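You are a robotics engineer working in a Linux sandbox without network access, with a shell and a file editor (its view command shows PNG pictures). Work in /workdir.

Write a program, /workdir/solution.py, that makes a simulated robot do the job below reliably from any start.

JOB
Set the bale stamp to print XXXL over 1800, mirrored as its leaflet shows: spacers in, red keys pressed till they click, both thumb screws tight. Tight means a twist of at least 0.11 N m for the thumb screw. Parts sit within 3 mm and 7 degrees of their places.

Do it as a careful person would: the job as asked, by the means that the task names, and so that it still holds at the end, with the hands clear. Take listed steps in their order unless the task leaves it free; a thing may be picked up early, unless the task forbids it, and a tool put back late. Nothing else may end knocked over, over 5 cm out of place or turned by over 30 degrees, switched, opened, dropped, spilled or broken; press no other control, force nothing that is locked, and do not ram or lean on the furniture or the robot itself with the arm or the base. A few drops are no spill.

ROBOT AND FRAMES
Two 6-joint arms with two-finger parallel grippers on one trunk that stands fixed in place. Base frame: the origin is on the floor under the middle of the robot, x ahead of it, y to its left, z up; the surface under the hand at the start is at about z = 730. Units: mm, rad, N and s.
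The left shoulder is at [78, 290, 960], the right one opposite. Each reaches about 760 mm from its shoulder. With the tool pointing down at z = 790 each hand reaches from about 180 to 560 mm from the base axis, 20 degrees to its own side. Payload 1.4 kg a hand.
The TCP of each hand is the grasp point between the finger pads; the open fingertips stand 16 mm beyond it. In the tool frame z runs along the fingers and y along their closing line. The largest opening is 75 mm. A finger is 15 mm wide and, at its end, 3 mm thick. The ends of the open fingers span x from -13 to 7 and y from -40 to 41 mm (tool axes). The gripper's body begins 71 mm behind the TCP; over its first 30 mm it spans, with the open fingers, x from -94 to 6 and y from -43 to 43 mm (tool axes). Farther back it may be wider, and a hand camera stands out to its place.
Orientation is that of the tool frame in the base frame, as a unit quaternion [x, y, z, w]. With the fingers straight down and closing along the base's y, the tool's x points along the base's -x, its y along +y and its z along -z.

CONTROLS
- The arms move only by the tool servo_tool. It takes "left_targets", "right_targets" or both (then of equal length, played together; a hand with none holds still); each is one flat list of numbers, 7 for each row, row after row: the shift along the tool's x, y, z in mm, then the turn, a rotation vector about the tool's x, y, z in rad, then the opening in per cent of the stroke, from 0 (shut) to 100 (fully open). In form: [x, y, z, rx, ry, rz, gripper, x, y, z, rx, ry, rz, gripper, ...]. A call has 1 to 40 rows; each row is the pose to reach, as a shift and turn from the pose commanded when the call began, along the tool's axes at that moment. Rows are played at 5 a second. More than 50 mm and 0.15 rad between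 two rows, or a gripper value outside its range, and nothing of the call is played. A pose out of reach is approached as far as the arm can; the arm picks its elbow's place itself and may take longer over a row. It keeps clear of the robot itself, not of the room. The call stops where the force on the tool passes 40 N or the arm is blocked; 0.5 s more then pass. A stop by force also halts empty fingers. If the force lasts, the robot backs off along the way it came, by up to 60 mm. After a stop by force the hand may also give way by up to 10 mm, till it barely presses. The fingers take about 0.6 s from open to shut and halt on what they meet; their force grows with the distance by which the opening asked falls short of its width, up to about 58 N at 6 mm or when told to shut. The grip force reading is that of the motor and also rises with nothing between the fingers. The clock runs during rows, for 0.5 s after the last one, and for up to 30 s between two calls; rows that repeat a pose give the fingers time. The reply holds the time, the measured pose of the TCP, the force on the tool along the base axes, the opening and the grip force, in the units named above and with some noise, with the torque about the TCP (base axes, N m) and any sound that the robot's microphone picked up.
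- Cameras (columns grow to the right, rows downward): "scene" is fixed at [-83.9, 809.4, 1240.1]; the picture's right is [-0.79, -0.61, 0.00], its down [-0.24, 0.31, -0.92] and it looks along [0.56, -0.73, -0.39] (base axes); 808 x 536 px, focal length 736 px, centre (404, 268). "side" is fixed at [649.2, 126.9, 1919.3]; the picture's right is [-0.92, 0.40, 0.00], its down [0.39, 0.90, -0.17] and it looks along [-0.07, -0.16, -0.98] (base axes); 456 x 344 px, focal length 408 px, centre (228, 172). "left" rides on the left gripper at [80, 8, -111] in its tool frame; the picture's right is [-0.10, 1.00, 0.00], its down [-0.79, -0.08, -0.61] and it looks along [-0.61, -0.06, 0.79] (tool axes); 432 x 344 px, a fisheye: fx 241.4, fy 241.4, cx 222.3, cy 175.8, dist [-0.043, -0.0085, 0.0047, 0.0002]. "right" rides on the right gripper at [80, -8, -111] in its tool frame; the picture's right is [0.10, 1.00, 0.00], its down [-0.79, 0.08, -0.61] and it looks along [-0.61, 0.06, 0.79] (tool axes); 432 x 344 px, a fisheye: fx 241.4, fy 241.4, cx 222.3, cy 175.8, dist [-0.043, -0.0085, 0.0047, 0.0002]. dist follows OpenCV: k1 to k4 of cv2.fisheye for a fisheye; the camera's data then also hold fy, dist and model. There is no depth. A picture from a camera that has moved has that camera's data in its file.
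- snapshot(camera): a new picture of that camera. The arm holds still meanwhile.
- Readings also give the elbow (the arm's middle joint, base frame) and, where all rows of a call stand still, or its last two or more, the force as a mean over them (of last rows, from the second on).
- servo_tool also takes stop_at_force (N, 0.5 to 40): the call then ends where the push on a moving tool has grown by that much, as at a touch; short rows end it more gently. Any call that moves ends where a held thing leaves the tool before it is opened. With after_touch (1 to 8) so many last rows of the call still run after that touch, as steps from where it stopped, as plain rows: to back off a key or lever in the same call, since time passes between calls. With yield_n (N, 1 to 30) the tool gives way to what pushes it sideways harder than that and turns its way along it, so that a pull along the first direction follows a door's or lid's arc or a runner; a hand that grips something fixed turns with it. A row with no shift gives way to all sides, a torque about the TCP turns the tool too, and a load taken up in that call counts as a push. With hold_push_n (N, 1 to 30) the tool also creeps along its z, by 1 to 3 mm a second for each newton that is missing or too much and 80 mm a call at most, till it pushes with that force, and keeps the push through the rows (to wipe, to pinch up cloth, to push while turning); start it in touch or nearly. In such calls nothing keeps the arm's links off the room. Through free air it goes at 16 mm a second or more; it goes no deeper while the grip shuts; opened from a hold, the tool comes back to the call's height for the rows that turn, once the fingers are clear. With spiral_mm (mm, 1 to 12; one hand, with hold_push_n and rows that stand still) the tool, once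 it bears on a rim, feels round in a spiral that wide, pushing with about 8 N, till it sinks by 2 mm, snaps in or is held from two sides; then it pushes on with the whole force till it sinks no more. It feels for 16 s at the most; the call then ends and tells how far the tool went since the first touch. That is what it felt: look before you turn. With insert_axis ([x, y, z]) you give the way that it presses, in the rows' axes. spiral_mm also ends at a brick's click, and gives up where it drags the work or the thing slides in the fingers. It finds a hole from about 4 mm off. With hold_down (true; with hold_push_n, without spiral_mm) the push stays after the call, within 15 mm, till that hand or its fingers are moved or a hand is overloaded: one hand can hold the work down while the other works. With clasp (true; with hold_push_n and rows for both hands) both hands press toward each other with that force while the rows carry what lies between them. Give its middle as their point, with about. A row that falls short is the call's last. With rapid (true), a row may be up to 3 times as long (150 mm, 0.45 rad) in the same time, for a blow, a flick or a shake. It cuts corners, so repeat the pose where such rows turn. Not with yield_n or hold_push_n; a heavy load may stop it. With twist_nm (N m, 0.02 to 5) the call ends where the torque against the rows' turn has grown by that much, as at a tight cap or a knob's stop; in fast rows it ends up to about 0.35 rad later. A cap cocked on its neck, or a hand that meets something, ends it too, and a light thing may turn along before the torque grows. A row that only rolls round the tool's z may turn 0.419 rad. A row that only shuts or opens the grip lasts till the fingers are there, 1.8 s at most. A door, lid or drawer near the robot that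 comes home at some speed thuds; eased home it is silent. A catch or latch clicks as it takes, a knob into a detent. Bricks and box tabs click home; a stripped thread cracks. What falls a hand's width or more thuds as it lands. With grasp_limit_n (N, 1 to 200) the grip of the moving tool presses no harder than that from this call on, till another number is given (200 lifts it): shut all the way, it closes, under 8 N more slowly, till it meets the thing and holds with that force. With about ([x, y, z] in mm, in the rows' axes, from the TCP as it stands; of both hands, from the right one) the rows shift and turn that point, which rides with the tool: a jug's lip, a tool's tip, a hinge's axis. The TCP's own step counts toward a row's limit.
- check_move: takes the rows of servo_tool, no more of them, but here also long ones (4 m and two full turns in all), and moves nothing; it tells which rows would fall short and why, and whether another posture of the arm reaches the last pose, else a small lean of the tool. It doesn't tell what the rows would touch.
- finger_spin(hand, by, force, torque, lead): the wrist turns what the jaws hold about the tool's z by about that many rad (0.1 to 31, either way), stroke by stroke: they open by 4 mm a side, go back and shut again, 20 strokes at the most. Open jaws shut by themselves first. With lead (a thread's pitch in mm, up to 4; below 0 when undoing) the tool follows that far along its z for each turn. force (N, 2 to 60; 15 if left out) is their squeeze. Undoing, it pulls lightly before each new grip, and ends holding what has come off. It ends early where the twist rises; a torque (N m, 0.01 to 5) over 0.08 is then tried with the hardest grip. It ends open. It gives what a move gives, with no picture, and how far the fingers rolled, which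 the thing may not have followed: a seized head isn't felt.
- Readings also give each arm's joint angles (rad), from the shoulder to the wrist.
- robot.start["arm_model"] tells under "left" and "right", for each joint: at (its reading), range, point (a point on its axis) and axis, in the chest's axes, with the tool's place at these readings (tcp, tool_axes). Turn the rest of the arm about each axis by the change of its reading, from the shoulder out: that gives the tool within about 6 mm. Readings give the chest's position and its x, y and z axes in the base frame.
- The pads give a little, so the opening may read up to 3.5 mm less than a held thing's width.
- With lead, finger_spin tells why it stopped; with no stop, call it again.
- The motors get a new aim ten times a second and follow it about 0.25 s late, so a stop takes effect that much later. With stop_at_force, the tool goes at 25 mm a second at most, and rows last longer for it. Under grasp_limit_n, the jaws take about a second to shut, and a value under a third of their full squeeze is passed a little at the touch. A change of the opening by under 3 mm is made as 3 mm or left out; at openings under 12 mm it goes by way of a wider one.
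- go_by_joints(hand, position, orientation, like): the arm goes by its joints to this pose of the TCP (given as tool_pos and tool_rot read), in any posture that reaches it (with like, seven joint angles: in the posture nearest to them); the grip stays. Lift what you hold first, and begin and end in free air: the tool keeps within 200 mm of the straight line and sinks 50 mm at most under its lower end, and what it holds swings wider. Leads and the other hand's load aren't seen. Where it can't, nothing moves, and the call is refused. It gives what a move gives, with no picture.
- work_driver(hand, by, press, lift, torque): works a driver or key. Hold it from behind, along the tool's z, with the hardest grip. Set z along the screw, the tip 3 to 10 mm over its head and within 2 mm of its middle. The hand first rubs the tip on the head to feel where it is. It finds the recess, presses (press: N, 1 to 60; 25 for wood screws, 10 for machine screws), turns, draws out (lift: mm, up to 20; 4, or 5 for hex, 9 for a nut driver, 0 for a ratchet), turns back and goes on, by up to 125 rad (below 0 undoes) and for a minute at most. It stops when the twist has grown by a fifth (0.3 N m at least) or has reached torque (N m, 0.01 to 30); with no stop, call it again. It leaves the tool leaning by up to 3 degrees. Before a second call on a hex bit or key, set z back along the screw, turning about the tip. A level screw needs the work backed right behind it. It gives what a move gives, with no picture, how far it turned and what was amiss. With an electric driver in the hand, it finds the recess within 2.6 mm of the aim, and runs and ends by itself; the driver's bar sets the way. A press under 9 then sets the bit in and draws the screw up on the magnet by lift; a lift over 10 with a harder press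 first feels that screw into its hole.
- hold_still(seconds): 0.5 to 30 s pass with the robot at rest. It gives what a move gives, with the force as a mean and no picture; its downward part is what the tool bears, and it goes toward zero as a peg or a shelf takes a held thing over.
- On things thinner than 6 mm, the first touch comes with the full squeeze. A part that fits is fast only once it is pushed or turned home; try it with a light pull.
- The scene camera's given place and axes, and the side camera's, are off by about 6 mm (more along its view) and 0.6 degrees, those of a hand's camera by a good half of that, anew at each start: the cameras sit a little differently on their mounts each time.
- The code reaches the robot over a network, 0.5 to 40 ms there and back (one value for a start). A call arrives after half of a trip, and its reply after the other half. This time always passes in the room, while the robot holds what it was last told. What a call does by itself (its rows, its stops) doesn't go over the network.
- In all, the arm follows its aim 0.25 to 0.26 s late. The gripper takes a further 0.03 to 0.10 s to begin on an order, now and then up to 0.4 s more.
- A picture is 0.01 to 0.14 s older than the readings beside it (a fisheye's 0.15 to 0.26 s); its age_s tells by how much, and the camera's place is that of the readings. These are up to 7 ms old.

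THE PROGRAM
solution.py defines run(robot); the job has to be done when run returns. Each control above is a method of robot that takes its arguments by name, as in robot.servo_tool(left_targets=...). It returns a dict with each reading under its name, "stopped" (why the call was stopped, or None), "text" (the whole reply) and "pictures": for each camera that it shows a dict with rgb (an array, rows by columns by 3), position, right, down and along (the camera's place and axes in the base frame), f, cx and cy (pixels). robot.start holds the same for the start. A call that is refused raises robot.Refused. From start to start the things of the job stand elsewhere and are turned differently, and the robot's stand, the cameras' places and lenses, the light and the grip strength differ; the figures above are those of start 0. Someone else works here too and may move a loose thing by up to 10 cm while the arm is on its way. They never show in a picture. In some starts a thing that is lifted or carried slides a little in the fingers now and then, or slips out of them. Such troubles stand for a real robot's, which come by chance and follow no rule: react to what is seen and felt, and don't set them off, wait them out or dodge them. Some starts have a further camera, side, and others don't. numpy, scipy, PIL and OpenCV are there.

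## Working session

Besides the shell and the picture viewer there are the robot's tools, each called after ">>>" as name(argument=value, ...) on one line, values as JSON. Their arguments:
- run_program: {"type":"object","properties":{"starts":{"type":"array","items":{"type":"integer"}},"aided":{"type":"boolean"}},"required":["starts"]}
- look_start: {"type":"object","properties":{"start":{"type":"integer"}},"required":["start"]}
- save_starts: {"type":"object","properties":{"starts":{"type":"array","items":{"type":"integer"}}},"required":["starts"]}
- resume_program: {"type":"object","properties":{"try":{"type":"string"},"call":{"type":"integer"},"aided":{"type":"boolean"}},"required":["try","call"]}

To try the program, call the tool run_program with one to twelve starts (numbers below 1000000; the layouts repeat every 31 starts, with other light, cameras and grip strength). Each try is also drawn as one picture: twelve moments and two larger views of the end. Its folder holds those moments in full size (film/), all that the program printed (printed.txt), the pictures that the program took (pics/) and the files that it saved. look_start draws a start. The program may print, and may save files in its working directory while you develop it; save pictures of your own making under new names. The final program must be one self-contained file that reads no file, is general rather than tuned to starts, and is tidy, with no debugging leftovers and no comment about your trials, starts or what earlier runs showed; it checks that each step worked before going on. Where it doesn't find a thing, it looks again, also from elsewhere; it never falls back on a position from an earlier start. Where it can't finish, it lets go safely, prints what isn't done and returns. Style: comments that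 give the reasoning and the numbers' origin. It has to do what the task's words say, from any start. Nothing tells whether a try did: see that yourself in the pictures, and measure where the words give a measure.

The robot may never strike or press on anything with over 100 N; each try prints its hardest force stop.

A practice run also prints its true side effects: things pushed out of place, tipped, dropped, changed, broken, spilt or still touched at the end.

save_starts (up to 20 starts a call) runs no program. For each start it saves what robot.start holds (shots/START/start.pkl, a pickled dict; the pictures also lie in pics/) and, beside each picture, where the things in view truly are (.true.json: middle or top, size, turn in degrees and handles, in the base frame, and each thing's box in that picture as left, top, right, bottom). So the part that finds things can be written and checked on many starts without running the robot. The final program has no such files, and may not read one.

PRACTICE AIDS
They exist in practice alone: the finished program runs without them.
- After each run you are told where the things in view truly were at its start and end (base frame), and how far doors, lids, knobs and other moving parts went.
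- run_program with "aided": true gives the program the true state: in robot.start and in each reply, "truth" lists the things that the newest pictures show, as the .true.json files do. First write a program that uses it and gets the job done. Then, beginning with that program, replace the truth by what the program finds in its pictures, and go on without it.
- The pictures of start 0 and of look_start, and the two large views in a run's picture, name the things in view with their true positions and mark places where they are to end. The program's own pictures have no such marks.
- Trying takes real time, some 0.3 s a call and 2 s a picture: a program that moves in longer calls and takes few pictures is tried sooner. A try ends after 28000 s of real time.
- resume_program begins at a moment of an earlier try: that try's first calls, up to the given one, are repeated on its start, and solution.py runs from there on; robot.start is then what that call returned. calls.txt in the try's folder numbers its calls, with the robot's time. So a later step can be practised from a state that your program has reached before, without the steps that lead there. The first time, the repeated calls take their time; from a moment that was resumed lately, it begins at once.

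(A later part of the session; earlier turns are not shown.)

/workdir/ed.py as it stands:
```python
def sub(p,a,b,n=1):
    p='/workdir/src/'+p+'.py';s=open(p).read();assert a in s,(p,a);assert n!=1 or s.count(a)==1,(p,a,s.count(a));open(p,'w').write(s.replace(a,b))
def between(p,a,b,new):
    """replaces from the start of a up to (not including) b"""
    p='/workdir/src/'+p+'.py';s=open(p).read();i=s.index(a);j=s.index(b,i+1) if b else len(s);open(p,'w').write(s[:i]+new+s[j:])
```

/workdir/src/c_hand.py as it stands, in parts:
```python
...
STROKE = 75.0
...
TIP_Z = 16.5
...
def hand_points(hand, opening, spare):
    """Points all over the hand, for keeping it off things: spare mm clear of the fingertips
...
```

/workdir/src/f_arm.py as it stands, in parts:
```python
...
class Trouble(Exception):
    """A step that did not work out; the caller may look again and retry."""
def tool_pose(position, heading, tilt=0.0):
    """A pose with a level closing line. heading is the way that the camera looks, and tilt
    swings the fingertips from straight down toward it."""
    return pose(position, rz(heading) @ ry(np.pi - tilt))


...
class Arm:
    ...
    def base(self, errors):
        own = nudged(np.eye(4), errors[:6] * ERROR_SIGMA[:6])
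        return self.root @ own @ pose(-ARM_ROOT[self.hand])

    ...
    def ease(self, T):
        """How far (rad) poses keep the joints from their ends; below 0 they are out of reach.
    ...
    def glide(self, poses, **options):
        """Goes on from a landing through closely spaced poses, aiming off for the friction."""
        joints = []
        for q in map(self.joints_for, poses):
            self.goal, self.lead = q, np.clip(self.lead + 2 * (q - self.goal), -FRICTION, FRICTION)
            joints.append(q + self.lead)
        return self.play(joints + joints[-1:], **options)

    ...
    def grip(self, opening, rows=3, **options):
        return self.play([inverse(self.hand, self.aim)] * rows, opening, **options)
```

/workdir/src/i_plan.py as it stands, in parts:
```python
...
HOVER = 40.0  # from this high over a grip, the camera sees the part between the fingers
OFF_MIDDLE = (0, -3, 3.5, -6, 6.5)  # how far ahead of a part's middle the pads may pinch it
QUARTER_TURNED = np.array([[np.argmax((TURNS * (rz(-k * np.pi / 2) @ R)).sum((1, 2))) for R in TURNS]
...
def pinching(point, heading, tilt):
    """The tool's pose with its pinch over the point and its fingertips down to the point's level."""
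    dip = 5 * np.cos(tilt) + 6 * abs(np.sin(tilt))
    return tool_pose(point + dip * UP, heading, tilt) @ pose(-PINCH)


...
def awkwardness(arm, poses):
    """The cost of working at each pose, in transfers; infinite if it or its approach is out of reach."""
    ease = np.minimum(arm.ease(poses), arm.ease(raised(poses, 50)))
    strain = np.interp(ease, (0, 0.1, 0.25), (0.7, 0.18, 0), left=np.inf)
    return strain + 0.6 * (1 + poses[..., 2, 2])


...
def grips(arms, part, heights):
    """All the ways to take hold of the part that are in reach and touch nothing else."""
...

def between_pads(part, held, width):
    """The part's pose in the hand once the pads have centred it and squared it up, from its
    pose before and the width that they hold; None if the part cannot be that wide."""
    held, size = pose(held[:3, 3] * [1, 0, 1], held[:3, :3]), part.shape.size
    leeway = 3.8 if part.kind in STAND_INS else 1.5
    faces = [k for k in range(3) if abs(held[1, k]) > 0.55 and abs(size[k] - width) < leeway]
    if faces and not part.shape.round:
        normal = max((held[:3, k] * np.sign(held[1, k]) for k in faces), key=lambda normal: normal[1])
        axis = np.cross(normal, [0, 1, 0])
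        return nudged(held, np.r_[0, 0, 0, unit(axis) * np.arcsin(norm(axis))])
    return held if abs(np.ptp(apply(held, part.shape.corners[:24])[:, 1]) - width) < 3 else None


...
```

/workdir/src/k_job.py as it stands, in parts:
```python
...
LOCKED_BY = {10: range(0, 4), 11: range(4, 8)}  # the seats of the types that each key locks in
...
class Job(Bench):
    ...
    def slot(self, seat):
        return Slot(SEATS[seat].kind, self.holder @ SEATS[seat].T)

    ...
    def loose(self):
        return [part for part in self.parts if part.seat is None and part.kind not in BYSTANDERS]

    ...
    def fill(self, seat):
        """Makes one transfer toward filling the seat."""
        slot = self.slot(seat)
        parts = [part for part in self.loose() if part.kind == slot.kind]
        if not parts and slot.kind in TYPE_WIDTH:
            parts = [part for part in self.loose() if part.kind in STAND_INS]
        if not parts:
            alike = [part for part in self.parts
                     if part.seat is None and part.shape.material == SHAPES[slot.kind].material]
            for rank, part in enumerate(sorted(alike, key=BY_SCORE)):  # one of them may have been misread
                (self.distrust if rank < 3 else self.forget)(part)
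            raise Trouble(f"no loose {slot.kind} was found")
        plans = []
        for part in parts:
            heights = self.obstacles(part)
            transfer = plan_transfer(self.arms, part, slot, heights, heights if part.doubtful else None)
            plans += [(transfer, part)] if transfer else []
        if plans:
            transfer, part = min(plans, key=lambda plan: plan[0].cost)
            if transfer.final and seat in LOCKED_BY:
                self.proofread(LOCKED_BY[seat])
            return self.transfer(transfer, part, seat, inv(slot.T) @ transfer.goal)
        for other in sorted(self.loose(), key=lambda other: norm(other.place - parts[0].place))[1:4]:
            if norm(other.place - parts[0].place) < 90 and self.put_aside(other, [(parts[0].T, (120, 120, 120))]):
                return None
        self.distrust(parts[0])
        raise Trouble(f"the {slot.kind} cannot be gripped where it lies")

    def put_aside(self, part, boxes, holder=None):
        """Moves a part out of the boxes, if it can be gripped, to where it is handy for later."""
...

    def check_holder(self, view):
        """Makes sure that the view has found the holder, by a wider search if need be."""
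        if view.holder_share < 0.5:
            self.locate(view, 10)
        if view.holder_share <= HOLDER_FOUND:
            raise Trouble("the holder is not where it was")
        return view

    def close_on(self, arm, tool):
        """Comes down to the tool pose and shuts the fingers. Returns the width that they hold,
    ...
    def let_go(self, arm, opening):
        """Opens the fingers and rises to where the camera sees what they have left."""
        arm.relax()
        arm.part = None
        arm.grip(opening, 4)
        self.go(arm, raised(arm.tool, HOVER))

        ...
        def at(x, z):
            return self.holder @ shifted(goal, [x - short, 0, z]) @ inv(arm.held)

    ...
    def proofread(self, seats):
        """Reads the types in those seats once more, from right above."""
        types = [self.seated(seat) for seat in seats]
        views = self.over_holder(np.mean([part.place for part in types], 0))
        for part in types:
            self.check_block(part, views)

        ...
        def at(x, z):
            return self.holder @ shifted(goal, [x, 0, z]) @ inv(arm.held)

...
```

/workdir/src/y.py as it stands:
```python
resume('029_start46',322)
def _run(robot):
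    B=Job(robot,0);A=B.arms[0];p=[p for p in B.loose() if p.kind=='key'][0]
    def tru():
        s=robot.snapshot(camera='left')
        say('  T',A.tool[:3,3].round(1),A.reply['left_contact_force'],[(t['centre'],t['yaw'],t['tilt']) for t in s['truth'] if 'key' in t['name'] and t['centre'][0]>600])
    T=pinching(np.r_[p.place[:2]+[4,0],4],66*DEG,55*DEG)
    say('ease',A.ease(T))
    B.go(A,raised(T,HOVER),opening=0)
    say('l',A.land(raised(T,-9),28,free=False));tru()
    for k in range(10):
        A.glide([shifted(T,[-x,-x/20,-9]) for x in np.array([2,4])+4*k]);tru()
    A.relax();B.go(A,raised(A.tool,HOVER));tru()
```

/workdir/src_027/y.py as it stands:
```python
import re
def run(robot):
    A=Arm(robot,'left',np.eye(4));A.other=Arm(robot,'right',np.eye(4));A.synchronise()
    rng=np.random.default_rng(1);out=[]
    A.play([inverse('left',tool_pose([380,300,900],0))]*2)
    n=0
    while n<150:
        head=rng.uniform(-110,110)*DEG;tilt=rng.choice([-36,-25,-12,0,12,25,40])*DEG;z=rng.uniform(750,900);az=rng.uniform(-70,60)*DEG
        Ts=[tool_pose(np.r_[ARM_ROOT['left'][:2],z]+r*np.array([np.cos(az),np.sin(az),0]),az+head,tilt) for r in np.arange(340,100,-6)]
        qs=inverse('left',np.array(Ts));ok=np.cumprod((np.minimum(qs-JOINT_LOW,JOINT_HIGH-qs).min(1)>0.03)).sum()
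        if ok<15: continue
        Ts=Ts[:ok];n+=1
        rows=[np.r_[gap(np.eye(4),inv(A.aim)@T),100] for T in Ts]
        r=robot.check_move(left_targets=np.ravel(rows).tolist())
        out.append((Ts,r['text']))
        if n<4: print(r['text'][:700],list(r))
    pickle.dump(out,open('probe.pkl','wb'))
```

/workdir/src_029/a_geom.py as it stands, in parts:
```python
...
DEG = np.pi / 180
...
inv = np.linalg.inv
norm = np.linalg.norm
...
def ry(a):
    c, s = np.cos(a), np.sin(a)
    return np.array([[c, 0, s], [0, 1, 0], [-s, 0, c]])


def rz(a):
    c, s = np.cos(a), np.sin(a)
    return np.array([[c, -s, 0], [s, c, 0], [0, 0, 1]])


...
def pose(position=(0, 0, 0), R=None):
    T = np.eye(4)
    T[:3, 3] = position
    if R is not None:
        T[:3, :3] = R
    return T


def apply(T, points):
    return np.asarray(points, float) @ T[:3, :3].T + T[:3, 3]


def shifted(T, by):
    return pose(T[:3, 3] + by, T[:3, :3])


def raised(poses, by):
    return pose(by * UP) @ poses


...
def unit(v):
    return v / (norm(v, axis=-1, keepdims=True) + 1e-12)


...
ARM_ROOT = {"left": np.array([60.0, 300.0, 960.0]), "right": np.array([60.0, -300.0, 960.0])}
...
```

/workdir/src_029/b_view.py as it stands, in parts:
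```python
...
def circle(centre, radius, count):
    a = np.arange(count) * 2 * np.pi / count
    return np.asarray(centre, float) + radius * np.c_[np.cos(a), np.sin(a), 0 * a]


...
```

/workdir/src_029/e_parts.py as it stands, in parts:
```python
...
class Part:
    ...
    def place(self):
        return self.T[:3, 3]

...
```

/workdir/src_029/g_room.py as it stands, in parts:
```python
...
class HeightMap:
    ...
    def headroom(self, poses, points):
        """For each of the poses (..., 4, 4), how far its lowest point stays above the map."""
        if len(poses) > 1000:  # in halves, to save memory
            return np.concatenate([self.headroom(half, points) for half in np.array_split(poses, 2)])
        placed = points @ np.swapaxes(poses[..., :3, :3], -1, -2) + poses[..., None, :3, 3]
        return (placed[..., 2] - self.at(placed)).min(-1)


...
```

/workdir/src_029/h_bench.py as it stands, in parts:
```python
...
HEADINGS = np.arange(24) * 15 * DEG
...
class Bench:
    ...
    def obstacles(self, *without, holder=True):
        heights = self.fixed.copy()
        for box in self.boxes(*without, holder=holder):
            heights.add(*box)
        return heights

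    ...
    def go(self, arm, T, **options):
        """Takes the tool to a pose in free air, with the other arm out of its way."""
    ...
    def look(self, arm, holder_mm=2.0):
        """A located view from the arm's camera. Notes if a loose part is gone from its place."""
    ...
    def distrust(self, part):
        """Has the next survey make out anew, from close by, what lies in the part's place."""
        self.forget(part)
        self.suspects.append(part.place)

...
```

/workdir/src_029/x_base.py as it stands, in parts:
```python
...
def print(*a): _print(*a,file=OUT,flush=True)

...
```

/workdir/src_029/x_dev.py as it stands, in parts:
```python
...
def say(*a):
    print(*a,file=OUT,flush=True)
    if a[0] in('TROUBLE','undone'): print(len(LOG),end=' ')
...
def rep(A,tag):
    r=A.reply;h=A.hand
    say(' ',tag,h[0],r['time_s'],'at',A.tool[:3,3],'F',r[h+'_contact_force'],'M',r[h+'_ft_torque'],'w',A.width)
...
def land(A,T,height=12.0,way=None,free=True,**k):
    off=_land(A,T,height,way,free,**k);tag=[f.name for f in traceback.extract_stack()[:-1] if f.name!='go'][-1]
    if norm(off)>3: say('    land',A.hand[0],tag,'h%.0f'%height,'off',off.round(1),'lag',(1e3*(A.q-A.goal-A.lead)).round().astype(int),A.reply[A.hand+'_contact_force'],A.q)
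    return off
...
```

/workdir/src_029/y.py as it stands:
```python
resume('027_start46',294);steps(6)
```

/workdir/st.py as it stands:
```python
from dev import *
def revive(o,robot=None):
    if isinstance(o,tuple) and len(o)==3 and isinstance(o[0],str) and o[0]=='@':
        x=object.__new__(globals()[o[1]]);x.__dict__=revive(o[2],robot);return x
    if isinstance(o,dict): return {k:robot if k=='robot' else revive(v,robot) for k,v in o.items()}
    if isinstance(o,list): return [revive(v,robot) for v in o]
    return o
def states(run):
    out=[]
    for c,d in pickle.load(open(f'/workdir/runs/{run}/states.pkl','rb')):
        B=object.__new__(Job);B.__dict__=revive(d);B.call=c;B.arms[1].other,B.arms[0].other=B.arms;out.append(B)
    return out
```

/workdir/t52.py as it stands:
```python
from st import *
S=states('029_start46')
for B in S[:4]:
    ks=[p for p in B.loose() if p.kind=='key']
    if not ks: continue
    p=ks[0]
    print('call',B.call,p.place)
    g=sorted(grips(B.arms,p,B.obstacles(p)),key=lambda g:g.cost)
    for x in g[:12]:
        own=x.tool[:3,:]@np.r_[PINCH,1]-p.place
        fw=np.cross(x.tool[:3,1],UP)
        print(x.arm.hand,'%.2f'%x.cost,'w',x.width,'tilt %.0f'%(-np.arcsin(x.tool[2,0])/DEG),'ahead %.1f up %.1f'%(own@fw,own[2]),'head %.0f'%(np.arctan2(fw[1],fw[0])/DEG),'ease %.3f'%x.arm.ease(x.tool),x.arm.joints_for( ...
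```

```bash
cd /workdir && ./mk.sh src/x_dev.py && cat > t54.py <<'E'
from st import *
S=states('029_start46')
B=[b for b in S if b.call==322][0]
p=[p for p in B.loose() if p.kind=='key'][0];H=B.obstacles(p)
for A in B.arms[:1]:
  pts=hand_points(A.hand,0,0.5);root=A.root[:3,3];out=unit((p.place-root)*[1,1,0]);base=np.arctan2(out[1],out[0]);print(A.hand,root,base/DEG)
  for roll in (-115,-105,-90,-75,-60,-45,-30,-15,0,15,30,45,60,75,90,105,115):
    line=[]
    for d in (-20,0,15,30,45):
      best=(-99,0,0)
      for tilt in range(40,75,1):
        R=rz(base+d*DEG)@ry(np.pi-tilt*DEG)@rz(roll*DEG)
        tip=pts[pts[:,2]>11]@R.T;low=tip[tip[:,2].argmin()]
        for h in (7,):
          rs=np.arange(-30,60.)
          T=np.array([pose(np.r_[p.place[:2],-10+h]+r*out-low,R) for r in rs])
          far=pts[pts[:,2]<-20]
          ok=(np.minimum(A.ease(T),A.ease(raised(T,50)))>0.03)&(H.headroom(T,far)>1)
          if ok.any(): best=max(best,(rs[ok].max(),tilt,h))
      line.append('%4d@%d'%best[:2])
    print('%5d'%roll,*line)
E
python t54.py
```

```text
left [-250. -475.  220.] 66.51322649675267
 -115  -21@44  -99@0  -99@0  -99@0  -99@0
 -105  -13@49   16@49  -99@0  -99@0  -99@0
  -90    4@60   34@60   39@60   30@56  -99@0
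  -75   -5@60   29@60   38@60   31@60    8@60
  -60   -2@62   29@62   36@62   28@62    4@62
  -45  -12@57   13@57   18@57    9@57  -15@57
  -30  -19@54    1@54    3@54   -8@54  -99@0
  -15  -22@52   -7@52  -10@52  -25@52  -99@0
    0  -18@52   -8@52  -14@52  -99@0  -99@0
   15  -10@53   -4@53  -13@53  -99@0  -99@0
   30    6@56    7@56   -6@56  -99@0  -99@0
   45   24@60   21@60    3@60  -27@60  -99@0
   60   35@62   28@62    7@62  -26@62  -99@0
   75   37@60   28@60    5@60  -99@0  -99@0
   90   38@60   34@60   14@60  -20@60  -99@0
  105  -99@0   16@49   -4@49  -99@0  -99@0
  115  -99@0    7@44  -12@44  -99@0  -99@0
```

```bash
cd /workdir && python - <<'E'
from ed import *
sub('i_plan','''def between_pads(''','''def plan_shove(arms, part, heights):
    """The arm and the tool's poses for pushing a part that lies too far off for a good grip
    toward the other arm, or None. The shut hand is rolled on its side, in which it can lie
    flatter and reach 30 mm farther, and pushes with its fingers' straight front edge."""
    def excess(place):
        return max(min(norm((place - arm.root[:3, 3])[:2]) for arm in arms) - GRIP_REACH, 0)

    best, least = None, excess(part.place) - 8
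    for arm, heading, side in itertools.product(arms, HEADINGS, (-1, 1)):
        tool = (pose([*part.place[:2], part.foot], rz(heading)) @ tool_pose([9, 0, 6], 0, 57 * DEG)
                @ pose(R=rz(side * np.pi / 2)) @ pose([-6.8, 0, -TIP_Z]))
        pushes = np.arange(-12, 90, 3)[:, None] * tool[:3, 0]  # from touching a 22 mm block on
        tools = np.array([shifted(tool, push - 11 * tool[:3, 0]) for push in pushes])
        ahead = heights.at(part.place + pushes[:, None] + circle((0, 0, 0), 8, 12)).max(1)
        clear = ((awkwardness(arm, tools) < 0.7) & (heights.headroom(tools, hand_points(arm.hand, 0, 1)) > 1)
                 & ((ahead < part.foot + 2) | (pushes @ tool[:3, 0] < 0)))
        count = np.cumprod(clear).sum()
        if count > 8 and excess(part.place + pushes[count - 1]) < least:
            best, least = (arm, tools[:count]), excess(part.place + pushes[count - 1])
    return best


def between_pads(''')
sub('i_plan','''OFF_MIDDLE = ''','''GRIP_REACH = 680.0  # farther than this from an arm's root, few grips are left
OFF_MIDDLE = ''')
sub('k_job','''        if plans:
            transfer, part = min(plans, key=lambda plan: plan[0].cost)
            if transfer.final and seat in LOCKED_BY:
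                self.proofread(LOCKED_BY[seat])
            return self.transfer(transfer, part, seat, inv(slot.T) @ transfer.goal)
        for other in sorted(self.loose(), key=lambda other: norm(other.place - parts[0].place))[1:4]:
            if norm(other.place - parts[0].place) < 90 and self.put_aside(other, [(parts[0].T, (120, 120, 120))]):
                return None
        self.distrust(parts[0])
''','''        transfer, part = min(plans, key=lambda plan: plan[0].cost, default=(None, parts[0]))
        if not (transfer and transfer.grip.cost < 2) and (shove := plan_shove(self.arms, part, self.obstacles(part))):
            return self.shove(part, *shove)
        if transfer:
            if transfer.final and seat in LOCKED_BY:
                self.proofread(LOCKED_BY[seat])
            return self.transfer(transfer, part, seat, inv(slot.T) @ transfer.goal)
        for other in sorted(self.loose(), key=lambda other: norm(other.place - part.place))[1:4]:
            if norm(other.place - part.place) < 90 and self.put_aside(other, [(part.T, (120, 120, 120))]):
                return None
        self.distrust(part)
''')
sub('k_job','''    def check_holder(self, view):''','''    def shove(self, part, arm, tools):
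        """Pushes a part along with the shut fingers, and has it sought anew."""
        say("shove", part.kind, arm.hand, tools[0][:3, 3], tools[-1][:3, 3])  # DEV
        self.go(arm, raised(tools[0], HOVER), opening=STROKE)
        self.look(arm)
        if self.stale:
            raise Trouble("a part has been moved")
        arm.grip(0, 4)
        self.distrust(part)
        self.stale = True
        if self.close_on...
        arm.glide(tools[1:])
        self.let_go(arm, 0)

    def check_holder(self, view):''')
E
sed -n 194,300p src/h_bench.py; sed -n 145,183p src/e_parts.py; sed -n 365,390p src/e_parts.py
```

```text
    def survey(self):
        """Finds the holder and all parts afresh; what is known of parts that stayed put is kept."""
        views = self.tour()
        holder = find_holder(views)
        if holder is None:
            raise Trouble("the holder was not found")
        self.put_holder(holder)
        # The first views were located before the arm was calibrated, so all are done again.
        for holder_mm in (4, 1):
            for view in views:
                self.locate(view, holder_mm)
        for part in [part for part in self.parts if not self.still_there(part, views)]:
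            self.forget(part)
        self.map_clutter(views)
        known, visited = list(self.parts), []
        while self.suspects:
            self.visit(self.suspects.pop(), views, visited)
        self.find_parts(views, visited)
        if any(map(self.missing, STOCK)):
            # Look again from other sides, and from close by at the likeliest spots.
            views += self.tour()
            for _, place in itertools.islice(self.unexplained(views), 2):
                self.visit(place, views, visited)
            for part in sorted(self.find_parts(views, visited), key=BY_SCORE, reverse=True):
                if self.missing(part.shape.material) and self.vacant(part.place) and not self.on_holder(part.place):
                    self.parts.append(part)
        # From afar a type may look round, but there are only two stands.
        for part in sorted((part for part in self.parts if part.kind == "stand"), key=BY_SCORE)[:-2]:
            self.parts.remove(part)
            self.parts.append(fit_blob(best_views(views, part.place, self.boxes()), TYPE_RESTS,
                                       part.place, [part.foot], self.boxes()))
        self.map_clutter(views)
        self.stale = False
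        for part in sorted(self.lying(*known), key=lambda part: part.place[0] * -SIDE[self.working.hand]):
            self.study(part, best_views(views, part.place, self.boxes(part)))
            if part.score < GLIMPSED:
                self.distrust(part)

    def map_clutter(self, views):
        self.fixed = clutter(views, [part.box for part in self.parts] + holder_boxes(self.holder))

    def visit(self, place, views, visited):
        """Adds a close-up of the place to the views, and says so, unless they have one already."""
        if len(visited) >= 10 or any(norm(place - spot) < 20 for spot in visited):
            return False
        visited.append(place)
        views += self.close_up(place, UP, self.tours * 50 * DEG)
        return True

    def after(self, part):
        """The blocks that follow a seated one in its row."""
        ways = [(other, (other.place - part.place) @ self.holder[:3, :3]) for other in self.parts]
        return [other for other, (x, y, _) in ways
                if None not in (part.seat, other.seat) and not other.shape.round and x < 0 and abs(y) < 5]

    def forget(self, lost):
        """Drops a part from the list. The blocks after it in its row will have to come out."""
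        for part in self.after(lost):
            part.seat = None
        self.parts.remove(lost)

    def distrust(self, part):
        """Has the next survey make out anew, from close by, what lies in the part's place."""
        self.forget(part)
        self.suspects.append(part.place)

    def missing(self, material):
        return STOCK[material] - sum(part.shape.material == material for part in self.parts)

    def on_holder(self, place):
        return min(box_distance(place * [1, 1, 0], *box) for box in holder_boxes(self.holder)) < 5

    def vacant(self, place, margin=4):
        return all(box_distance(place, *part.box) > margin for part in self.parts)

    def unexplained(self, views):
        """Yields the material and the place of each blob that may be a missing part.

        Clear blobs on the board come first, and the search ends when the stock is complete:
        things beyond the board's margin may look much like a part."""
        for _, material, place in find_blobs(views, self.boxes(), self.holder):
            if self.missing(material) and self.vacant(place, 2):
                yield material, place

    def find_parts(self, views, visited):
        """Adds the parts that the views show besides the known ones. Returns the near misses."""
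        near_misses = []
        for material, place in self.unexplained(views):
            part = self.explain(views, material, place)
            if part and GLIMPSED < part.score < BEYOND_DOUBT and self.visit(part.place, views, visited):
                part = self.explain(views, material, place)
            if part and part.score > GLIMPSED:
                (self.parts if part.score > CONVINCING else near_misses).append(part)
        return near_misses

    def still_there(self, part, views):
        boxes = self.boxes(part)
        if part.fast or any(other.fast for other in self.after(part)):
            return True
        if part.seat is not None:
            top = apply(part.T, part.shape.size * (CORNERS * [0.6, 0.6, 0] + UP / 2))
            share, count = shares(views, top, boxes)
            if share[part.shape.material].mean() < 0.6: say("still", part.kind, share[part.shape.material].mean(), count.mean())  # DEV
            return share[part.shape.material].mean() > 0.25 or count.mean() < 0.5
        T, score = part.refitted(best_views(views, part.place, boxes), boxes, SLIDING / 2)
        turn = 0 if part.shape.round else gap(part.T, T)[5]
        return score > CONVINCING and norm(gap(part.T, T)[:3]) < 3.5 and abs(turn) < 10 * DEG


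class Part:
    def __init__(self, kind, T, score):
        self.kind, self.T, self.score = kind, T, score
        self.seat = None  # its number among the SEATS, once it is set
        self.fast = False  # a key that has clicked, or a screw that is tight
        self.doubtful = kind in STAND_INS  # its sign or the sign's turn is not known yet
        self.stops = []  # the places where it has been put down
        self.odds = np.ones(4)  # for each of the ROLLS, that it gives a plain block's true pose

    @property
    def shape(self):
        return SHAPES[self.kind]

    @property
    def place(self):
        return self.T[:3, 3]

    @property
    def box(self):
        return self.T, self.shape.size

    @property
    def foot(self):
        return apply(self.T, self.shape.corners)[:, 2].min()

    def refitted(self, views, boxes, sigma=SLIDING):
        """The pose near its own that best fits the views, and that pose's rating."""
        return evolve(lambda poses: rating(views, self.shape, poses, boxes), self.T[None], sigma)

    def weigh(self, likelihoods):
        """Takes in evidence on a plain block's top, and turns its z out of the likeliest face.
        Returns which of the ROLLS that took."""
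        odds = self.odds * likelihoods
        roll = odds.argmax()
        self.T, self.odds = self.T @ ROLLS[roll], np.roll(odds / odds.max(), -roll)
        return roll

    along, across, _ = np.abs(2 * (red - blue) @ spots @ rz(27 * DEG)) / (spots**2).sum()
    return np.clip((along - across) / 0.014, -1.2, 1.2) if radius.std() < 0.25 else 0.0


def off_board(place):
    """The way from the board's nearest point to the place; zero on the board."""
    return np.r_[place[:2] - np.clip(place[:2], -BOARD_HALF, BOARD_HALF), 0]


def guess_top(part):
    """Tells a plain block's top by where it lies. One that has toppled off the board has its top
    pointing away; within 16 mm of the edge there was no room to topple, and it slid off upright."""
    away, foot = off_board(part.place), part.foot
    toppled = norm(away) > 16 or abs(part.T[2, 0]) > 0.7
    part.weigh(np.interp((part.T @ ROLLS)[:, :3, 2] @ (unit(away) if toppled else UP), (-1, 0, 1), (0.03, 0.05, 1)))
    part.T = resting(part.shape, part.T[:3, :3], part.place, foot)


def gauge_top(part, line, width):
    """Tells a plain block's top by its width along the pads' closing line, which they measure
    to 0.2 mm: a spacer is 1 mm less high than deep, and a key 0.5 mm."""
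    across = np.abs(line @ (part.T @ ROLLS)[:, :3, :3])
    if across.max() > 0.8:  # gripped on two corners, it may have twisted either way
        part.weigh(0.03 + np.exp(-0.5 * ((part.shape.size[across.argmax(1)] - width) / 0.2) ** 2))
```

```bash
cd /workdir && python - <<'E'
from ed import *
between('k_job','    def shove(self','    def check_holder(','''    def shove(self, part, arm, tools):
        """Pushes a part along with the shut fingers; the next survey shows where it has got to."""
        say("shove", part.kind, arm.hand, tools[0][:3, 3], tools[-1][:3, 3])  # DEV
        self.go(arm, raised(tools[0], HOVER), opening=0)
        self.look(arm)
        if not self.stale and arm.land(tools[0], 28, free=False)[2] < 4.5:
            arm.glide(tools[1:])
        rep(arm, "shoved")  # DEV
        self.stale = True
        self.let_go(arm, 0)

''')
E
./mk.sh src/x_dev.py; cat > t55.py <<'E'
from st import *
for run,calls in (('029_start46',(322,354)),('031_start46',(397,))):
  for B in states(run):
    if B.call not in calls: continue
    ks=[p for p in B.loose() if p.kind=='key']
    if not ks: continue
    p=ks[0];t0=time.time();s=plan_shove(B.arms,p,B.obstacles(p))
    print(p.place,s and (s[0].hand,s[1][0][:3,3],s[1][-1][:3,3],s[1][0][:3,0],s[0].ease(s[1]).round(2)),time.time()-t0)
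E
python t55.py
```

```text
[ 35.75 182.59  -3.  ] ('left', array([  5.95, 177.76,   4.99]), array([ 86.95, 177.76,   4.99]), array([ 1., -0., -0.]), array([0.16, 0.16, 0.15, 0.15, 0.15, 0.14, 0.14, 0.14, 0.13, 0.13, 0.13, 0.12, 0.12, 0.12, 0.12, 0.11, 0.11, 0.11, 0.1 , 0.1 , 0.1 , 0.09, 0.09, 0.09, 0.08, 0.08, 0.08, 0.07])) 0.20626115798950195
[ 38.06 188.08  -3.  ] ('left', array([  8.03, 191.12,   4.99]), array([ 65.98, 175.59,   4.99]), array([ 0.97, -0.26, -0.  ]), array([0.35, 0.35, 0.34, 0.34, 0.34, 0.34, 0.33, 0.33, 0.33, 0.32, 0.32, 0.32, 0.31, 0.31, 0.31, 0.31, 0.3 , 0.3 , 0.3 , 0.29, 0.29])) 0.2100081443786621
[ 43.   192.61  -3.  ] ('left', array([ 12.96, 195.65,   4.99]), array([ 88.3 , 175.46,   4.99]), array([ 0.97, -0.26, -0.  ]), array([0.31, 0.31, 0.31, 0.3 , 0.3 , 0.3 , 0.29, 0.29, 0.29, 0.28, 0.28, 0.27, 0.27, 0.26, 0.26, 0.25, 0.24, 0.24, 0.23, 0.22, 0.21, 0.21, 0.2 , 0.19, 0.18, 0.17, 0.16])) 0.20167279243469238
```

```bash
cd /workdir && echo "resume('029_start46',322);steps(9)" > src/y.py; ./mk.sh src/x_dev.py src/y.py
```

```text
(no output)
```

>>> resume_program(try="029_start46", call=322, aided=true)

```text
start 46: the program ran to its end; ended at 1281 s after 120 calls; force stops 0; side effects: none; picture: runs/035_start46/film.png
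truly, at the start (base frame, mm): letter x type middle [538.0, 340.0, 752.0], turned -171.0 degrees; letter x type middle [461.0, -4.0, 752.0], turned -172.0 degrees; letter x type middle [351.0, 111.0, 742.0], turned 84.0 degrees; letter l type middle [491.0, 350.0, 752.0], turned 29.0 degrees; spacer block middle [425.0, -131.0, 750.0], turned 73.0 degrees; figure one type middle [432.0, 383.0, 737.0], turned 90.0 degrees; figure eight type middle [439.0, 287.0, 752.0], turned -7.0 degrees; figure nought type middle [432.0, 329.0, 752.0], turned -127.0 degrees; figure nought type middle [500.0, 68.0, 752.0], turned 103.0 degrees; spacer block middle [672.0, -192.0, 750.0], turned 16.0 degrees; locking key middle [717.0, 14.0, 737.0], turned -104.0 degrees; locking key middle [465.0, -82.0, 751.0], turned 103.0 degrees; thumb screw middle [511.0, -206.0, 751.0], turned 47.0 degrees; thumb screw middle [423.0, 65.0, 751.0], turned 127.0 degrees; spare label bundle middle [435.0, -328.0, 742.0], turned -84.0 degrees; small square tray middle [470.0, -440.0, 741.0], turned -90.0 degrees
truly, at the end (base frame, mm): letter x type middle [486.0, -13.0, 760.0], turned 76.0 degrees; letter x type middle [477.0, -52.0, 760.0], turned 76.0 degrees; letter x type middle [482.0, -33.0, 760.0], turned 76.0 degrees; letter l type middle [491.0, 5.0, 760.0], turned -104.0 degrees; spacer block middle [495.0, 22.0, 758.0], turned 76.0 degrees; figure one type middle [422.0, -41.0, 760.0], turned -104.0 degrees; figure eight type middle [426.0, -24.0, 760.0], turned -104.0 degrees; figure nought type middle [431.0, -5.0, 760.0], turned 76.0 degrees; figure nought type middle [436.0, 16.0, 760.0], turned 76.0 degrees; spacer block middle [441.0, 36.0, 758.0], turned 74.0 degrees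; locking key middle [735.0, -36.0, 737.0], turned 168.0 degrees; locking key middle [499.0, 39.0, 759.0], turned 76.0 degrees; thumb screw middle [511.0, -206.0, 751.0], turned 47.0 degrees; thumb screw middle [436.0, 225.0, 751.0], turned 118.0 degrees; blue work board middle [535.0, 50.0, 742.0], turned -90.0 degrees; stamp type holder middle [451.0, -39.0, 749.0], turned -104.0 degrees
14 27 40 53 267 77
```

```bash
cd /workdir && grep -v " tour \|look_from" runs/$(ls runs | tail -1)/out.txt | cut -c1-170 | head -70
```

```text
step at call 322
shove key left [  5.95 177.76   4.99] [ 86.95 177.76   4.99]
    land l shove h12 off [-0.6 -0.3  3.8] lag [ 1 -9  0 17 11  8] [-1.1, 1.1, 0.8] [ 0.38  1.21  1.14 -0.22  1.85  1.83]
  look 87 l shove [0.07 0.19 1.62] 0.25 0.00 [ 51.12 -74.44 -13.47] 
  shoved l 894.6 at [ 86.8  181.42  10.71] F [-2.9, 2.3, 1.2] M [-0.02, -0.02, -0.05] w 0.0
    land l let_go h12 off [-0.3  1.1  3.3] lag [ -1   1 -20  29   7  10] [-1.9, 0.7, 0.9] [0.5  1.43 0.65 0.06 1.96 1.92]
step at call 330
gone? key [ 35.75 182.59  -3.  ] 0.0 1.0
survey M(-64,-50)0.70 7(-126,-115)0.66 stand(245,101)0.72 stand(245,21)0.73 screw(-175,-100)0.53 screw(256,-24)0.63 key^(97,178)0.66 seated [0, 1, 2, 3, 4, 5, 6, 7, 8, 9,
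step at call 355
transfer key [ 96.55 178.32  -3.  ] [0.24 0.97 0.  ] right 8.52 False tilt 53 [210.   -50.     7.77] [ 0.97  0.26 -0.05]
    land r take h12 off [0.5 0.5 3.7] lag [ 1 -2 -4 13 11  8] [-2.3, -0.4, 0.3] [0.37 1.36 0.6  0.26 1.61 0.01]
  look 100 r take [0.02 0.38 1.52] 0.64 0.00 [ 50.96 -74.51 -13.85] 
refit [ 0.77 -0.42  0.    0.   -0.    0.09] 0.59
  shut r 1004.7 at [100.61 168.01  19.34] F [0.4, 0.7, 0.3] M [0.0, 0.0, 0.03] w 0.0
TROUBLE the key could not be gripped as it was seen
step at call 360
  look 113 r visit [-1.26 -0.65  0.35] 0.87 0.33 [ 50.43 -74.15 -13.91] STALE
survey M(-64,-50)0.70 7(-126,-115)0.66 stand(245,101)0.72 stand(245,21)0.73 screw(-175,-100)0.53 screw(256,-24)0.63 key^(86,202)0.68 seated [0, 1, 2, 3, 4, 5, 6, 7, 8, 9,
step at call 388
TROUBLE the key cannot be gripped where it lies
step at call 388
  look 126 l visit [-2.28 -1.88  0.8 ] 0.73 0.00 [ 50.92 -74.95 -13.64] STALE
survey M(-64,-50)0.70 7(-126,-115)0.66 stand(245,101)0.72 stand(245,21)0.73 screw(-175,-100)0.53 screw(256,-24)0.63 key^(86,202)0.69 seated [0, 1, 2, 3, 4, 5, 6, 7, 8, 9,
step at call 415
TROUBLE the key cannot be gripped where it lies
step at call 415
  look 139 r visit [0.69 0.14 0.88] 0.79 0.00 [ 50.83 -74.83 -13.74] STALE
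survey M(-64,-50)0.70 7(-126,-115)0.66 stand(245,101)0.72 stand(245,21)0.73 screw(-175,-100)0.53 screw(256,-24)0.63 key^(86,203)0.65 seated [0, 1, 2, 3, 4, 5, 6, 7, 8, 9,
step at call 442
TROUBLE the key cannot be gripped where it lies
```

```bash
cd /workdir && ./mk.sh src/x_dev.py; sed -i "s/029_start46/035_start46/" t52.py; python t52.py | sed -n '5,40p'; cat > t56.py <<'E'
from st import *
B=[b for b in states('035_start46') if b.call==355][0]
p=[p for p in B.loose() if p.kind=='key'][0];A=B.arms[1];H=B.obstacles(p);print(p.T)
for tilt in (50,53):
 for hd in (76,91,106,121):
  for h in (5,8,):
    T=pinching(np.r_[p.place[:2],-10+h],hd*DEG,tilt*DEG)
    pts=hand_points('right',32,1.5);w=apply(T,pts);r=w[:,2]-H.at(w);i=r.argmin()
    print(tilt,hd,h,'room %.1f'%r[i],pts[i].round(),w[i].round(),'ease %.3f'%A.ease(T))
E
python t56.py
```

```text
call 355 [ 96.55 178.32  -3.  ]
right 5.66 w 30.0 tilt 53 ahead -3.0 up 12.3 head 106 ease 0.043 [0.37 1.44 0.6  0.18 1.61 0.01]
right 6.63 w 31.0 tilt 53 ahead -3.0 up 12.3 head 121 ease 0.002 [ 0.32  1.46  0.56  0.21  1.36 -0.18]
right 6.88 w 30.0 tilt 53 ahead -6.0 up 12.3 head 106 ease 0.104 [0.37 1.41 0.66 0.15 1.61 0.01]
right 7.31 w 31.0 tilt 53 ahead -6.0 up 12.3 head 121 ease 0.068 [ 0.32  1.43  0.62  0.17  1.36 -0.18]
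[[ -0.    -0.97   0.24  96.55]
 [  0.     0.24   0.97 178.32]
 [ -1.     0.     0.    -3.  ]
 [  0.     0.     0.     1.  ]]
50 76 5 room 0.6 [  9. -16.   6.] [110. 166.   1.] ease -0.308
50 76 8 room 3.6 [  9. -16.   6.] [110. 166.   4.] ease -0.308
50 91 5 room 4.0 [  8. -16.  16.] [113. 178.  -6.] ease -0.308
50 91 8 room 7.0 [  8. -16.  16.] [113. 178.  -3.] ease -0.308
50 106 5 room 0.6 [ 9. 16.  6.] [ 84. 165.   1.] ease -0.308
50 106 8 room 3.6 [ 9. 16.  6.] [ 84. 165.   4.] ease -0.308
50 121 5 room -3.2 [ 8. 16. 12.] [ 85. 166.  -3.] ease -0.308
50 121 8 room -0.2 [ 8. 16. 12.] [ 85. 166.  -0.] ease -0.308
53 76 5 room -1.8 [ 100.    4. -113.] [55. 25. -2.] ease -0.308
53 76 8 room 1.2 [ 100.    4. -113.] [55. 25.  1.] ease -0.308
53 91 5 room -1.8 [ 100.    4. -113.] [96. 19. -2.] ease -0.308
53 91 8 room 1.2 [ 100.    4. -113.] [96. 19.  1.] ease -0.308
53 106 5 room -1.8 [ 100.    4. -113.] [137.  24.  -2.] ease -0.041
53 106 8 room 1.2 [ 100.    4. -113.] [137.  24.   1.] ease -0.035
53 121 5 room -3.4 [ 8. 16. 12.] [ 85. 167.  -3.] ease -0.099
53 121 8 room -0.4 [ 8. 16. 12.] [ 85. 167.  -0.] ease -0.093
```

```bash
cd /workdir && python - <<'E'
from ed import *
between('i_plan','def plan_shove(','def between_pads(','''def plan_shove(arms, part, heights):
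    """The arm and the tool's poses for pushing a part that lies too far off for a good grip
    sideways into reach, or None. The shut hand is rolled on its side, in which it can lie
    flatter and reach 40 mm farther, and pushes with its fingers' straight front edge."""
    roots = np.array([apply(arm.base(arm.errors), ARM_ROOT[arm.hand]) for arm in arms])

    def excess(place):
        return max(norm((place - roots)[:, :2], axis=1).min() - GRIP_REACH, 0)

    best, least, lengths = None, excess(part.place) - 5, np.arange(-12, 120, 3)
    for arm, heading, side, veer in itertools.product(arms, HEADINGS, (-1, 1), (0, 15 * DEG)):
        tool = (pose([*part.place[:2], part.foot], rz(heading)) @ tool_pose([9, 0, 6.5], 0, 58.5 * DEG)
                @ pose(R=rz(side * np.pi / 2)) @ pose([-6.8 - 11, 0, -TIP_Z]))  # touching a 22 mm block
        pushes = lengths[:, None] * (rz(side * veer) @ tool[:3, 0])
        tools = np.array([shifted(tool, push) for push in pushes])
        ahead = heights.at(part.place + pushes[:, None] + circle((0, 0, 0), 8, 12)).max(1)
        last = np.cumprod(np.isfinite(awkwardness(arm, tools)) & ((ahead < part.foot + 2) | (lengths < 0))
                          & (heights.headroom(tools, hand_points(arm.hand, 0, 1)) > 1)).sum() - 1
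        if last > 8 and excess(part.place + pushes[last]) + lengths[last] / 50 < least:
            best, least = (arm, tools[:last + 1]), excess(part.place + pushes[last]) + lengths[last] / 50
    return best


''')
E
./mk.sh src/x_dev.py; cat > t55.py <<'E'
from st import *
for run,calls in (('029_start46',(322,354)),('031_start46',(397,)),('035_start46',(355,388))):
  for B in states(run):
    if B.call not in calls: continue
    ks=[p for p in B.loose() if p.kind=='key']
    if not ks: continue
    p=ks[0];t0=time.time();s=plan_shove(B.arms,p,B.obstacles(p))
    roots = np.array([apply(arm.base(arm.errors), ARM_ROOT[arm.hand]) for arm in B.arms])
    print(p.place,norm((p.place-roots)[:,:2],axis=1).round(),s and (s[0].hand,s[1][0][:3,3],s[1][-1][:3,3],s[1][0][:3,0],s[0].ease(s[1]).round(2)[[0,-1]]),time.time()-t0)
print(roots)
E
python t55.py
```

```text
[ 35.75 182.59  -3.  ] [707. 732.] ('right', array([ 65.85, 185.41,   5.12]), array([ 28.17, 175.32,   5.12]), array([-0.97, -0.26, -0.  ]), array([0.17, 0.07])) 0.7927670478820801
[ 38.06 188.08  -3.  ] [713. 736.] ('right', array([ 66.96, 193.79,   5.12]), array([ 35.79, 175.79,   5.12]), array([-0.97, -0.26, -0.  ]), array([0.02, 0.12])) 0.6753425598144531
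[ 43.   192.61  -3.  ] [719. 738.] ('left', array([ 12.9 , 195.43,   5.12]), array([ 88.24, 175.24,   5.12]), array([ 0.97, -0.26, -0.  ]), array([0.35, 0.2 ])) 0.4100966453552246
[ 96.55 178.32  -3.  ] [729. 704.] ('right', array([126.35, 173.25,   5.12]), array([ 24.35, 173.25,   5.12]), array([-1.,  0., -0.]), array([0.29, 0.01])) 0.4125359058380127
[ 85.51 201.59  -3.  ] [745. 730.] ('right', array([114.9 , 199.63,   5.12]), array([ 33.76, 177.89,   5.12]), array([-1.,  0., -0.]), array([0.25, 0.01])) 0.41449594497680664
[[-246.65 -465.19  215.37]
 [ 349.5  -478.88  224.19]]
```

```bash
cd /workdir && cat > t57.py <<'E'
from st import *
B=[b for b in states('035_start46') if b.call==355][0]
p=[p for p in B.loose() if p.kind=='key'][0];H=B.obstacles(p);R0=rz(14*DEG)@p.T[:3,:3]
roots = np.array([apply(arm.base(arm.errors), ARM_ROOT[arm.hand]) for arm in B.arms])
for x in (-80,-40,-20,0,10,20,30,40,60,80,100,120,140,180):
    o=[]
    for a in (0,15,-15,45):
        p.T=pose([x,178,-3],rz(a*DEG)@R0);g=sorted(grips(B.arms,p,H),key=lambda g:g.cost)
        o.append('%.1f'%g[0].cost if g else '---')
    s=plan_shove(B.arms,p,H)
    print(x,norm((p.place-roots)[:,:2],axis=1).round(),*o,s and (s[0].hand,(s[1][-1]-s[1][4])[:2,3].round()))
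E
python t57.py
```

```text
-80 [665. 785.] 0.4 0.5 0.4 1.3 None
-40 [676. 763.] 0.4 1.3 0.5 1.5 None
-20 [682. 753.] 0.5 1.7 0.5 2.1 None
0 [689. 744.] 0.6 1.9 0.5 2.1 None
10 [693. 739.] 0.9 2.1 0.6 2.1 None
20 [696. 735.] 2.0 2.2 0.8 2.2 None
30 [700. 730.] 2.3 2.6 1.1 2.6 ('right', array([-24.,   0.]))
40 [704. 726.] 5.6 5.9 1.8 5.9 ('right', array([-33.,   0.]))
60 [713. 718.] --- --- --- --- ('right', array([-54.,   0.]))
80 [721. 710.] --- --- --- --- ('right', array([-72.,   0.]))
100 [731. 702.] 4.4 1.5 4.7 4.7 ('right', array([-93.,   0.]))
120 [740. 695.] 1.0 0.7 2.2 2.2 None
140 [751. 689.] 0.6 0.5 1.8 2.1 None
180 [772. 678.] 0.4 0.5 1.0 2.1 None
```

```bash
cd /workdir && echo "resume('029_start46',322);steps(8)" > src/y.py; ./mk.sh src/x_dev.py src/y.py
```

```text
(no output)
```

>>> resume_program(try="029_start46", call=322, aided=true)

```text
start 46: the program ran to its end; ended at 1691 s after 373 calls; force stops 0; side effects: none; picture: runs/036_start46/film.png
truly, at the start (base frame, mm): letter x type middle [538.0, 340.0, 752.0], turned -171.0 degrees; letter x type middle [461.0, -4.0, 752.0], turned -172.0 degrees; letter x type middle [351.0, 111.0, 742.0], turned 84.0 degrees; letter l type middle [491.0, 350.0, 752.0], turned 29.0 degrees; spacer block middle [425.0, -131.0, 750.0], turned 73.0 degrees; figure one type middle [432.0, 383.0, 737.0], turned 90.0 degrees; figure eight type middle [439.0, 287.0, 752.0], turned -7.0 degrees; figure nought type middle [432.0, 329.0, 752.0], turned -127.0 degrees; figure nought type middle [500.0, 68.0, 752.0], turned 103.0 degrees; spacer block middle [672.0, -192.0, 750.0], turned 16.0 degrees; locking key middle [717.0, 14.0, 737.0], turned -104.0 degrees; locking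 key middle [465.0, -82.0, 751.0], turned 103.0 degrees; thumb screw middle [511.0, -206.0, 751.0], turned 47.0 degrees; thumb screw middle [423.0, 65.0, 751.0], turned 127.0 degrees; spare label bundle middle [435.0, -328.0, 742.0], turned -84.0 degrees; small square tray middle [470.0, -440.0, 741.0], turned -90.0 degrees
truly, at the end (base frame, mm): letter x type middle [480.0, -13.0, 760.0], turned 72.0 degrees; letter x type middle [468.0, -51.0, 760.0], turned 72.0 degrees; letter x type middle [474.0, -32.0, 760.0], turned 72.0 degrees; letter l type middle [486.0, 5.0, 760.0], turned -108.0 degrees; spacer block middle [491.0, 21.0, 758.0], turned 72.0 degrees; figure one type middle [414.0, -36.0, 760.0], turned -108.0 degrees; figure eight type middle [419.0, -20.0, 760.0], turned -108.0 degrees; figure nought type middle [426.0, 0.0, 760.0], turned 72.0 degrees; figure nought type middle [432.0, 20.0, 760.0], turned 71.0 degrees; spacer block middle [438.0, 38.0, 758.0], turned 72.0 degrees; locking key middle [443.0, 55.0, 759.0], turned 72.0 degrees; locking key middle [497.0, 37.0, 759.0], turned 72.0 degrees; thumb screw middle [428.0, -81.0, 766.0], turned 86.0 degrees; thumb screw middle [482.0, 82.0, 760.0], turned 116.0 degrees; stamp type holder middle [443.0, -37.0, 749.0], turned -108.0 degrees; blue work board middle [535.0, 50.0, 742.0], turned -90.0 degrees
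716 53
```

```bash
cd /workdir && grep -v " tour \|look_from" runs/$(ls runs | tail -1)/out.txt | cut -c1-170 | head -70
```

```text
step at call 322
shove key right [ 65.85 185.41   5.12] [ 28.17 175.32   5.12]
  look 87 r shove [ 0.85 -0.23 -0.01] 0.53 0.00 [ 51.12 -74.44 -13.47] 
  shoved r 892.1 at [ 29.35 176.69   5.19] F [-3.6, -1.9, 1.3] M [-0.02, -0.04, 0.01] w 0.0
step at call 330
gone? key [ 35.75 182.59  -3.  ] 0.041942414 0.86015576
survey M(-64,-50)0.70 7(-126,-115)0.66 stand(245,101)0.72 stand(245,21)0.73 screw(-175,-100)0.53 screw(256,-24)0.63 key^(12,178)0.73 seated [0, 1, 2, 3, 4, 5, 6, 7, 8, 9,
step at call 355
transfer key [ 12.08 178.25  -3.  ] [-0.37  0.93 -0.  ] left 4.77 False tilt 53 [-105.    -25.      7.77] [-0.97  0.26 -0.05]
  look 100 l take [-0.56 -1.32  1.56] 0.80 0.00 [ 50.89 -74.93 -13.68] 
refit [-0.26 -1.43  0.    0.    0.   -0.27] 0.66
  shut l 1001.4 at [  8.14 169.13  15.93] F [-3.6, 1.6, 0.4] M [0.0, 0.04, 0.03] w 27.9
  look 101 l carry [ 0.42 -0.11  1.63] 0.83 0.59 [ 51.09 -74.41 -13.28] 
in hand [-0.25 0.45 0.45]
    land l put_down h25 off [-0.5  0.7  3.2] lag [-1 -5 -8 17 11 11] [-1.4, 0.1, 0.4] [0.52 0.8  1.71 0.3  2.35 1.23]
  down l 1011.2 at [-100.26  -29.59   31.3 ] F [-1.4, 0.1, 0.4] M [0.02, 0.02, 0.05] w 27.9
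  look 102 l release [0.23 0.33 1.49] 0.88 0.63 [ 50.93 -74.88 -13.59] 
put [ 0.55  2.01  0.    0.   -0.    0.14] 0.67
step at call 366
transfer key [-105.01  -22.17    7.  ] [-0.99  0.11 -0.  ] left 1.55 False tilt -36 [-140.    -25.     11.21] [0.07 0.   1.  ]
  look 103 l take [-0.59  0.74  1.2 ] 0.86 0.75 [ 50.96 -74.49 -13.64] 
refit [-0.96 -0.21  0.    0.   -0.    0.  ] 0.74
  shut l 1029.8 at [-113.66  -21.61   21.91] F [-0.8, -0.1, 0.4] M [0.03, 0.0, 0.03] w 20.9
  look 104 l carry [0.14 0.5  1.28] 0.86 0.28 [ 50.96 -74.49 -13.64] 
in hand [0.50 0.57 0.68]
  down l 1044.1 at [-154.39  -24.11   20.73] F [-1.2, 0.2, 1.0] M [0.02, 0.01, 0.04] w 20.9
  look 105 l release [0.07 0.72 1.23] 0.85 0.62 [ 49.28 -74.2  -13.76] 
put [-0.31  0.57  0.   -0.   -0.    0.02] 0.76
step at call 378
  look 106 l over_holder [ 0.13 -0.27  0.97] 0.78 0.74 [ 50.81 -74.68 -13.65] 
stands 1 0.94
stands 8 0.95
stands 0 0.94
stands 0 0.95
transfer key [-140.31  -23.52   10.75] [ 0. -0.  1.] left 0.31 True tilt -12 [ -4.01 -89.97  18.75] [0. 0. 1.]
  look 107 l take [-1.   -0.59  0.02] 0.84 0.64 [ 51.31 -74.04 -13.55] 
refit [-1.69  0.08  0.   -0.   -0.    0.01] 0.67
  shut l 1073.6 at [-145.97  -23.35   32.2 ] F [-2.8, 0.0, 0.8] M [0.01, 0.02, -0.03] w 20.7
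  look 108 l carry [-0.68  0.18  0.47] 0.79 0.53 [ 51.55 -74.87 -13.62] 
in hand [0.00 0.55 0.55]
  in [-12.11  -0.47  14.5 ] l 1080.8 at [-15.54 -87.87  54.69] F [-0.2, 0.3, 0.8] M [0.03, 0.0, -0.02] w 20.7
  slid [ 3.39  1.24 14.91] 3 -2.0 l 1082.5 at [ -0.15 -89.99  55.1 ] F [-2.1, 1.2, 1.0] M [0.01, 0.02, 0.01] w 20.7
  down [ 3.38 -0.27  0.75] l 1084.9 at [ -0.44 -91.31  40.94] F [-1.0, 0.8, 2.0] M [-0.02, -0.02, 0.01] w 20.7
EVENT 1086.4 None snap
  press 3 l 1086.4 at [ -7.03 -88.67  41.54] F [1.5, -2.3, -0.6] M [0.11, 0.02, 0.02] w 20.7
  look 109 l set_block [-1.02 -0.3  -0.1 ] 0.80 0.47 [ 51.   -74.75 -13.74] 
step at call 396
transfer screw [-174.79  -99.6    11.  ] [ 0. -0.  1.] left 0.07 True tilt 12 [-32.54 -54.33  25.7 ] [0. 0. 1.]
  look 110 l take [ 0.56 -0.64 -0.2 ] 0.85 0.65 [ 50.34 -73.33 -13.06] 
refit [ 0.01  0.03  0.    0.   -0.   -0.05] 0.54
  shut l 1110.9 at [-175.79  -98.25   29.34] F [1.7, -0.3, 5.7] M [0.01, 0.04, -0.02] w 23.2
  look 111 l carry [ 0.   -0.49 -0.22] 0.79 0.61 [ 50.19 -74.39 -13.93] 
in hand [-0.25 0.59 0.59]
    land l set_screw h12 off [-1.8 -2.7  3.1] lag [  0  -3 -18  41   9  10] [0.5, -1.1, 11.0] [ 0.48  0.9   1.28  0.88  1.31 -1.29]
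  screw in [-1.8  -2.73  3.14] l 1118.3 at [-36.23 -56.22  45.85] F [0.5, -1.1, 11.0] M [0.09, 0.08, 0.01] w 23.2
  screw in [ 0.45 -0.45  1.08] l 1120.9 at [-33.98 -53.94  43.78] F [-1.3, 0.1, 4.4] M [-0.05, 0.01, 0.04] w 23.2
  look 112 l set_screw [-0.37 -0.1  -0.  ] 0.86 0.67 [ 50.39 -74.35 -13.81] 
screw stands 0.61
step at call 409
tighten left 382.49999999999994 59.99999999999999
  look 113 l tighten [-0.55 -0.05  0.07] 0.73 0.62 [ 50.37 -74.92 -13.91] 
  stroke 59 [ 0. -0. -8.  9. -6. 12.] l 1137.8 at [-32.04 -54.31  44.92] F [0.3, 0.2, 3.8] M [-0.18, -0.12, 0.05] w 23.6
    land l tighten h8 off [-0.2 -1.3 -3.5] lag [  2  11 -14  17   9   8] [2.4, -0.9, -0.7] [ 0.52  1.07  0.94  1.09  1.51 -0.61]
  look 114 l tighten [0.09 0.2  0.03] 0.73 0.62 [ 50.32 -74.84 -13.99] 
  stroke 59 [ 1. -1. -3.  1. -4. 10.] l 1151.3 at [-31.8  -53.77  44.23] F [1.2, -0.6, 2.9] M [-0.02, 0.04, 0.03] w 23.6
  look 115 l tighten [ 0.43 -0.33 -0.19] 0.74 0.56 [ 50.32 -74.9  -13.96] 
  stroke 59 [-0. -0. -9.  8. -6. 11.] l 1164.7 at [-31.97 -53.65  44.82] F [1.3, -0.1, 3.2] M [-0.18, -0.03, 0.01] w 23.4
  look 116 l tighten [-0.18 -0.62 -1.02] 0.78 0.63 [ 50.31 -74.6  -14.02] 
  stroke 59 [-3. -2. -6.  9. -9.  6.] l 1178.1 at [-32.85 -53.88  44.65] F [1.0, -1.3, 2.7] M [-0.05, 0.06, 0.07] w 23.4
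  look 117 l tighten [0.29 0.4  0.46] 0.70 0.64 [ 50.16 -74.61 -14.  ] 
```

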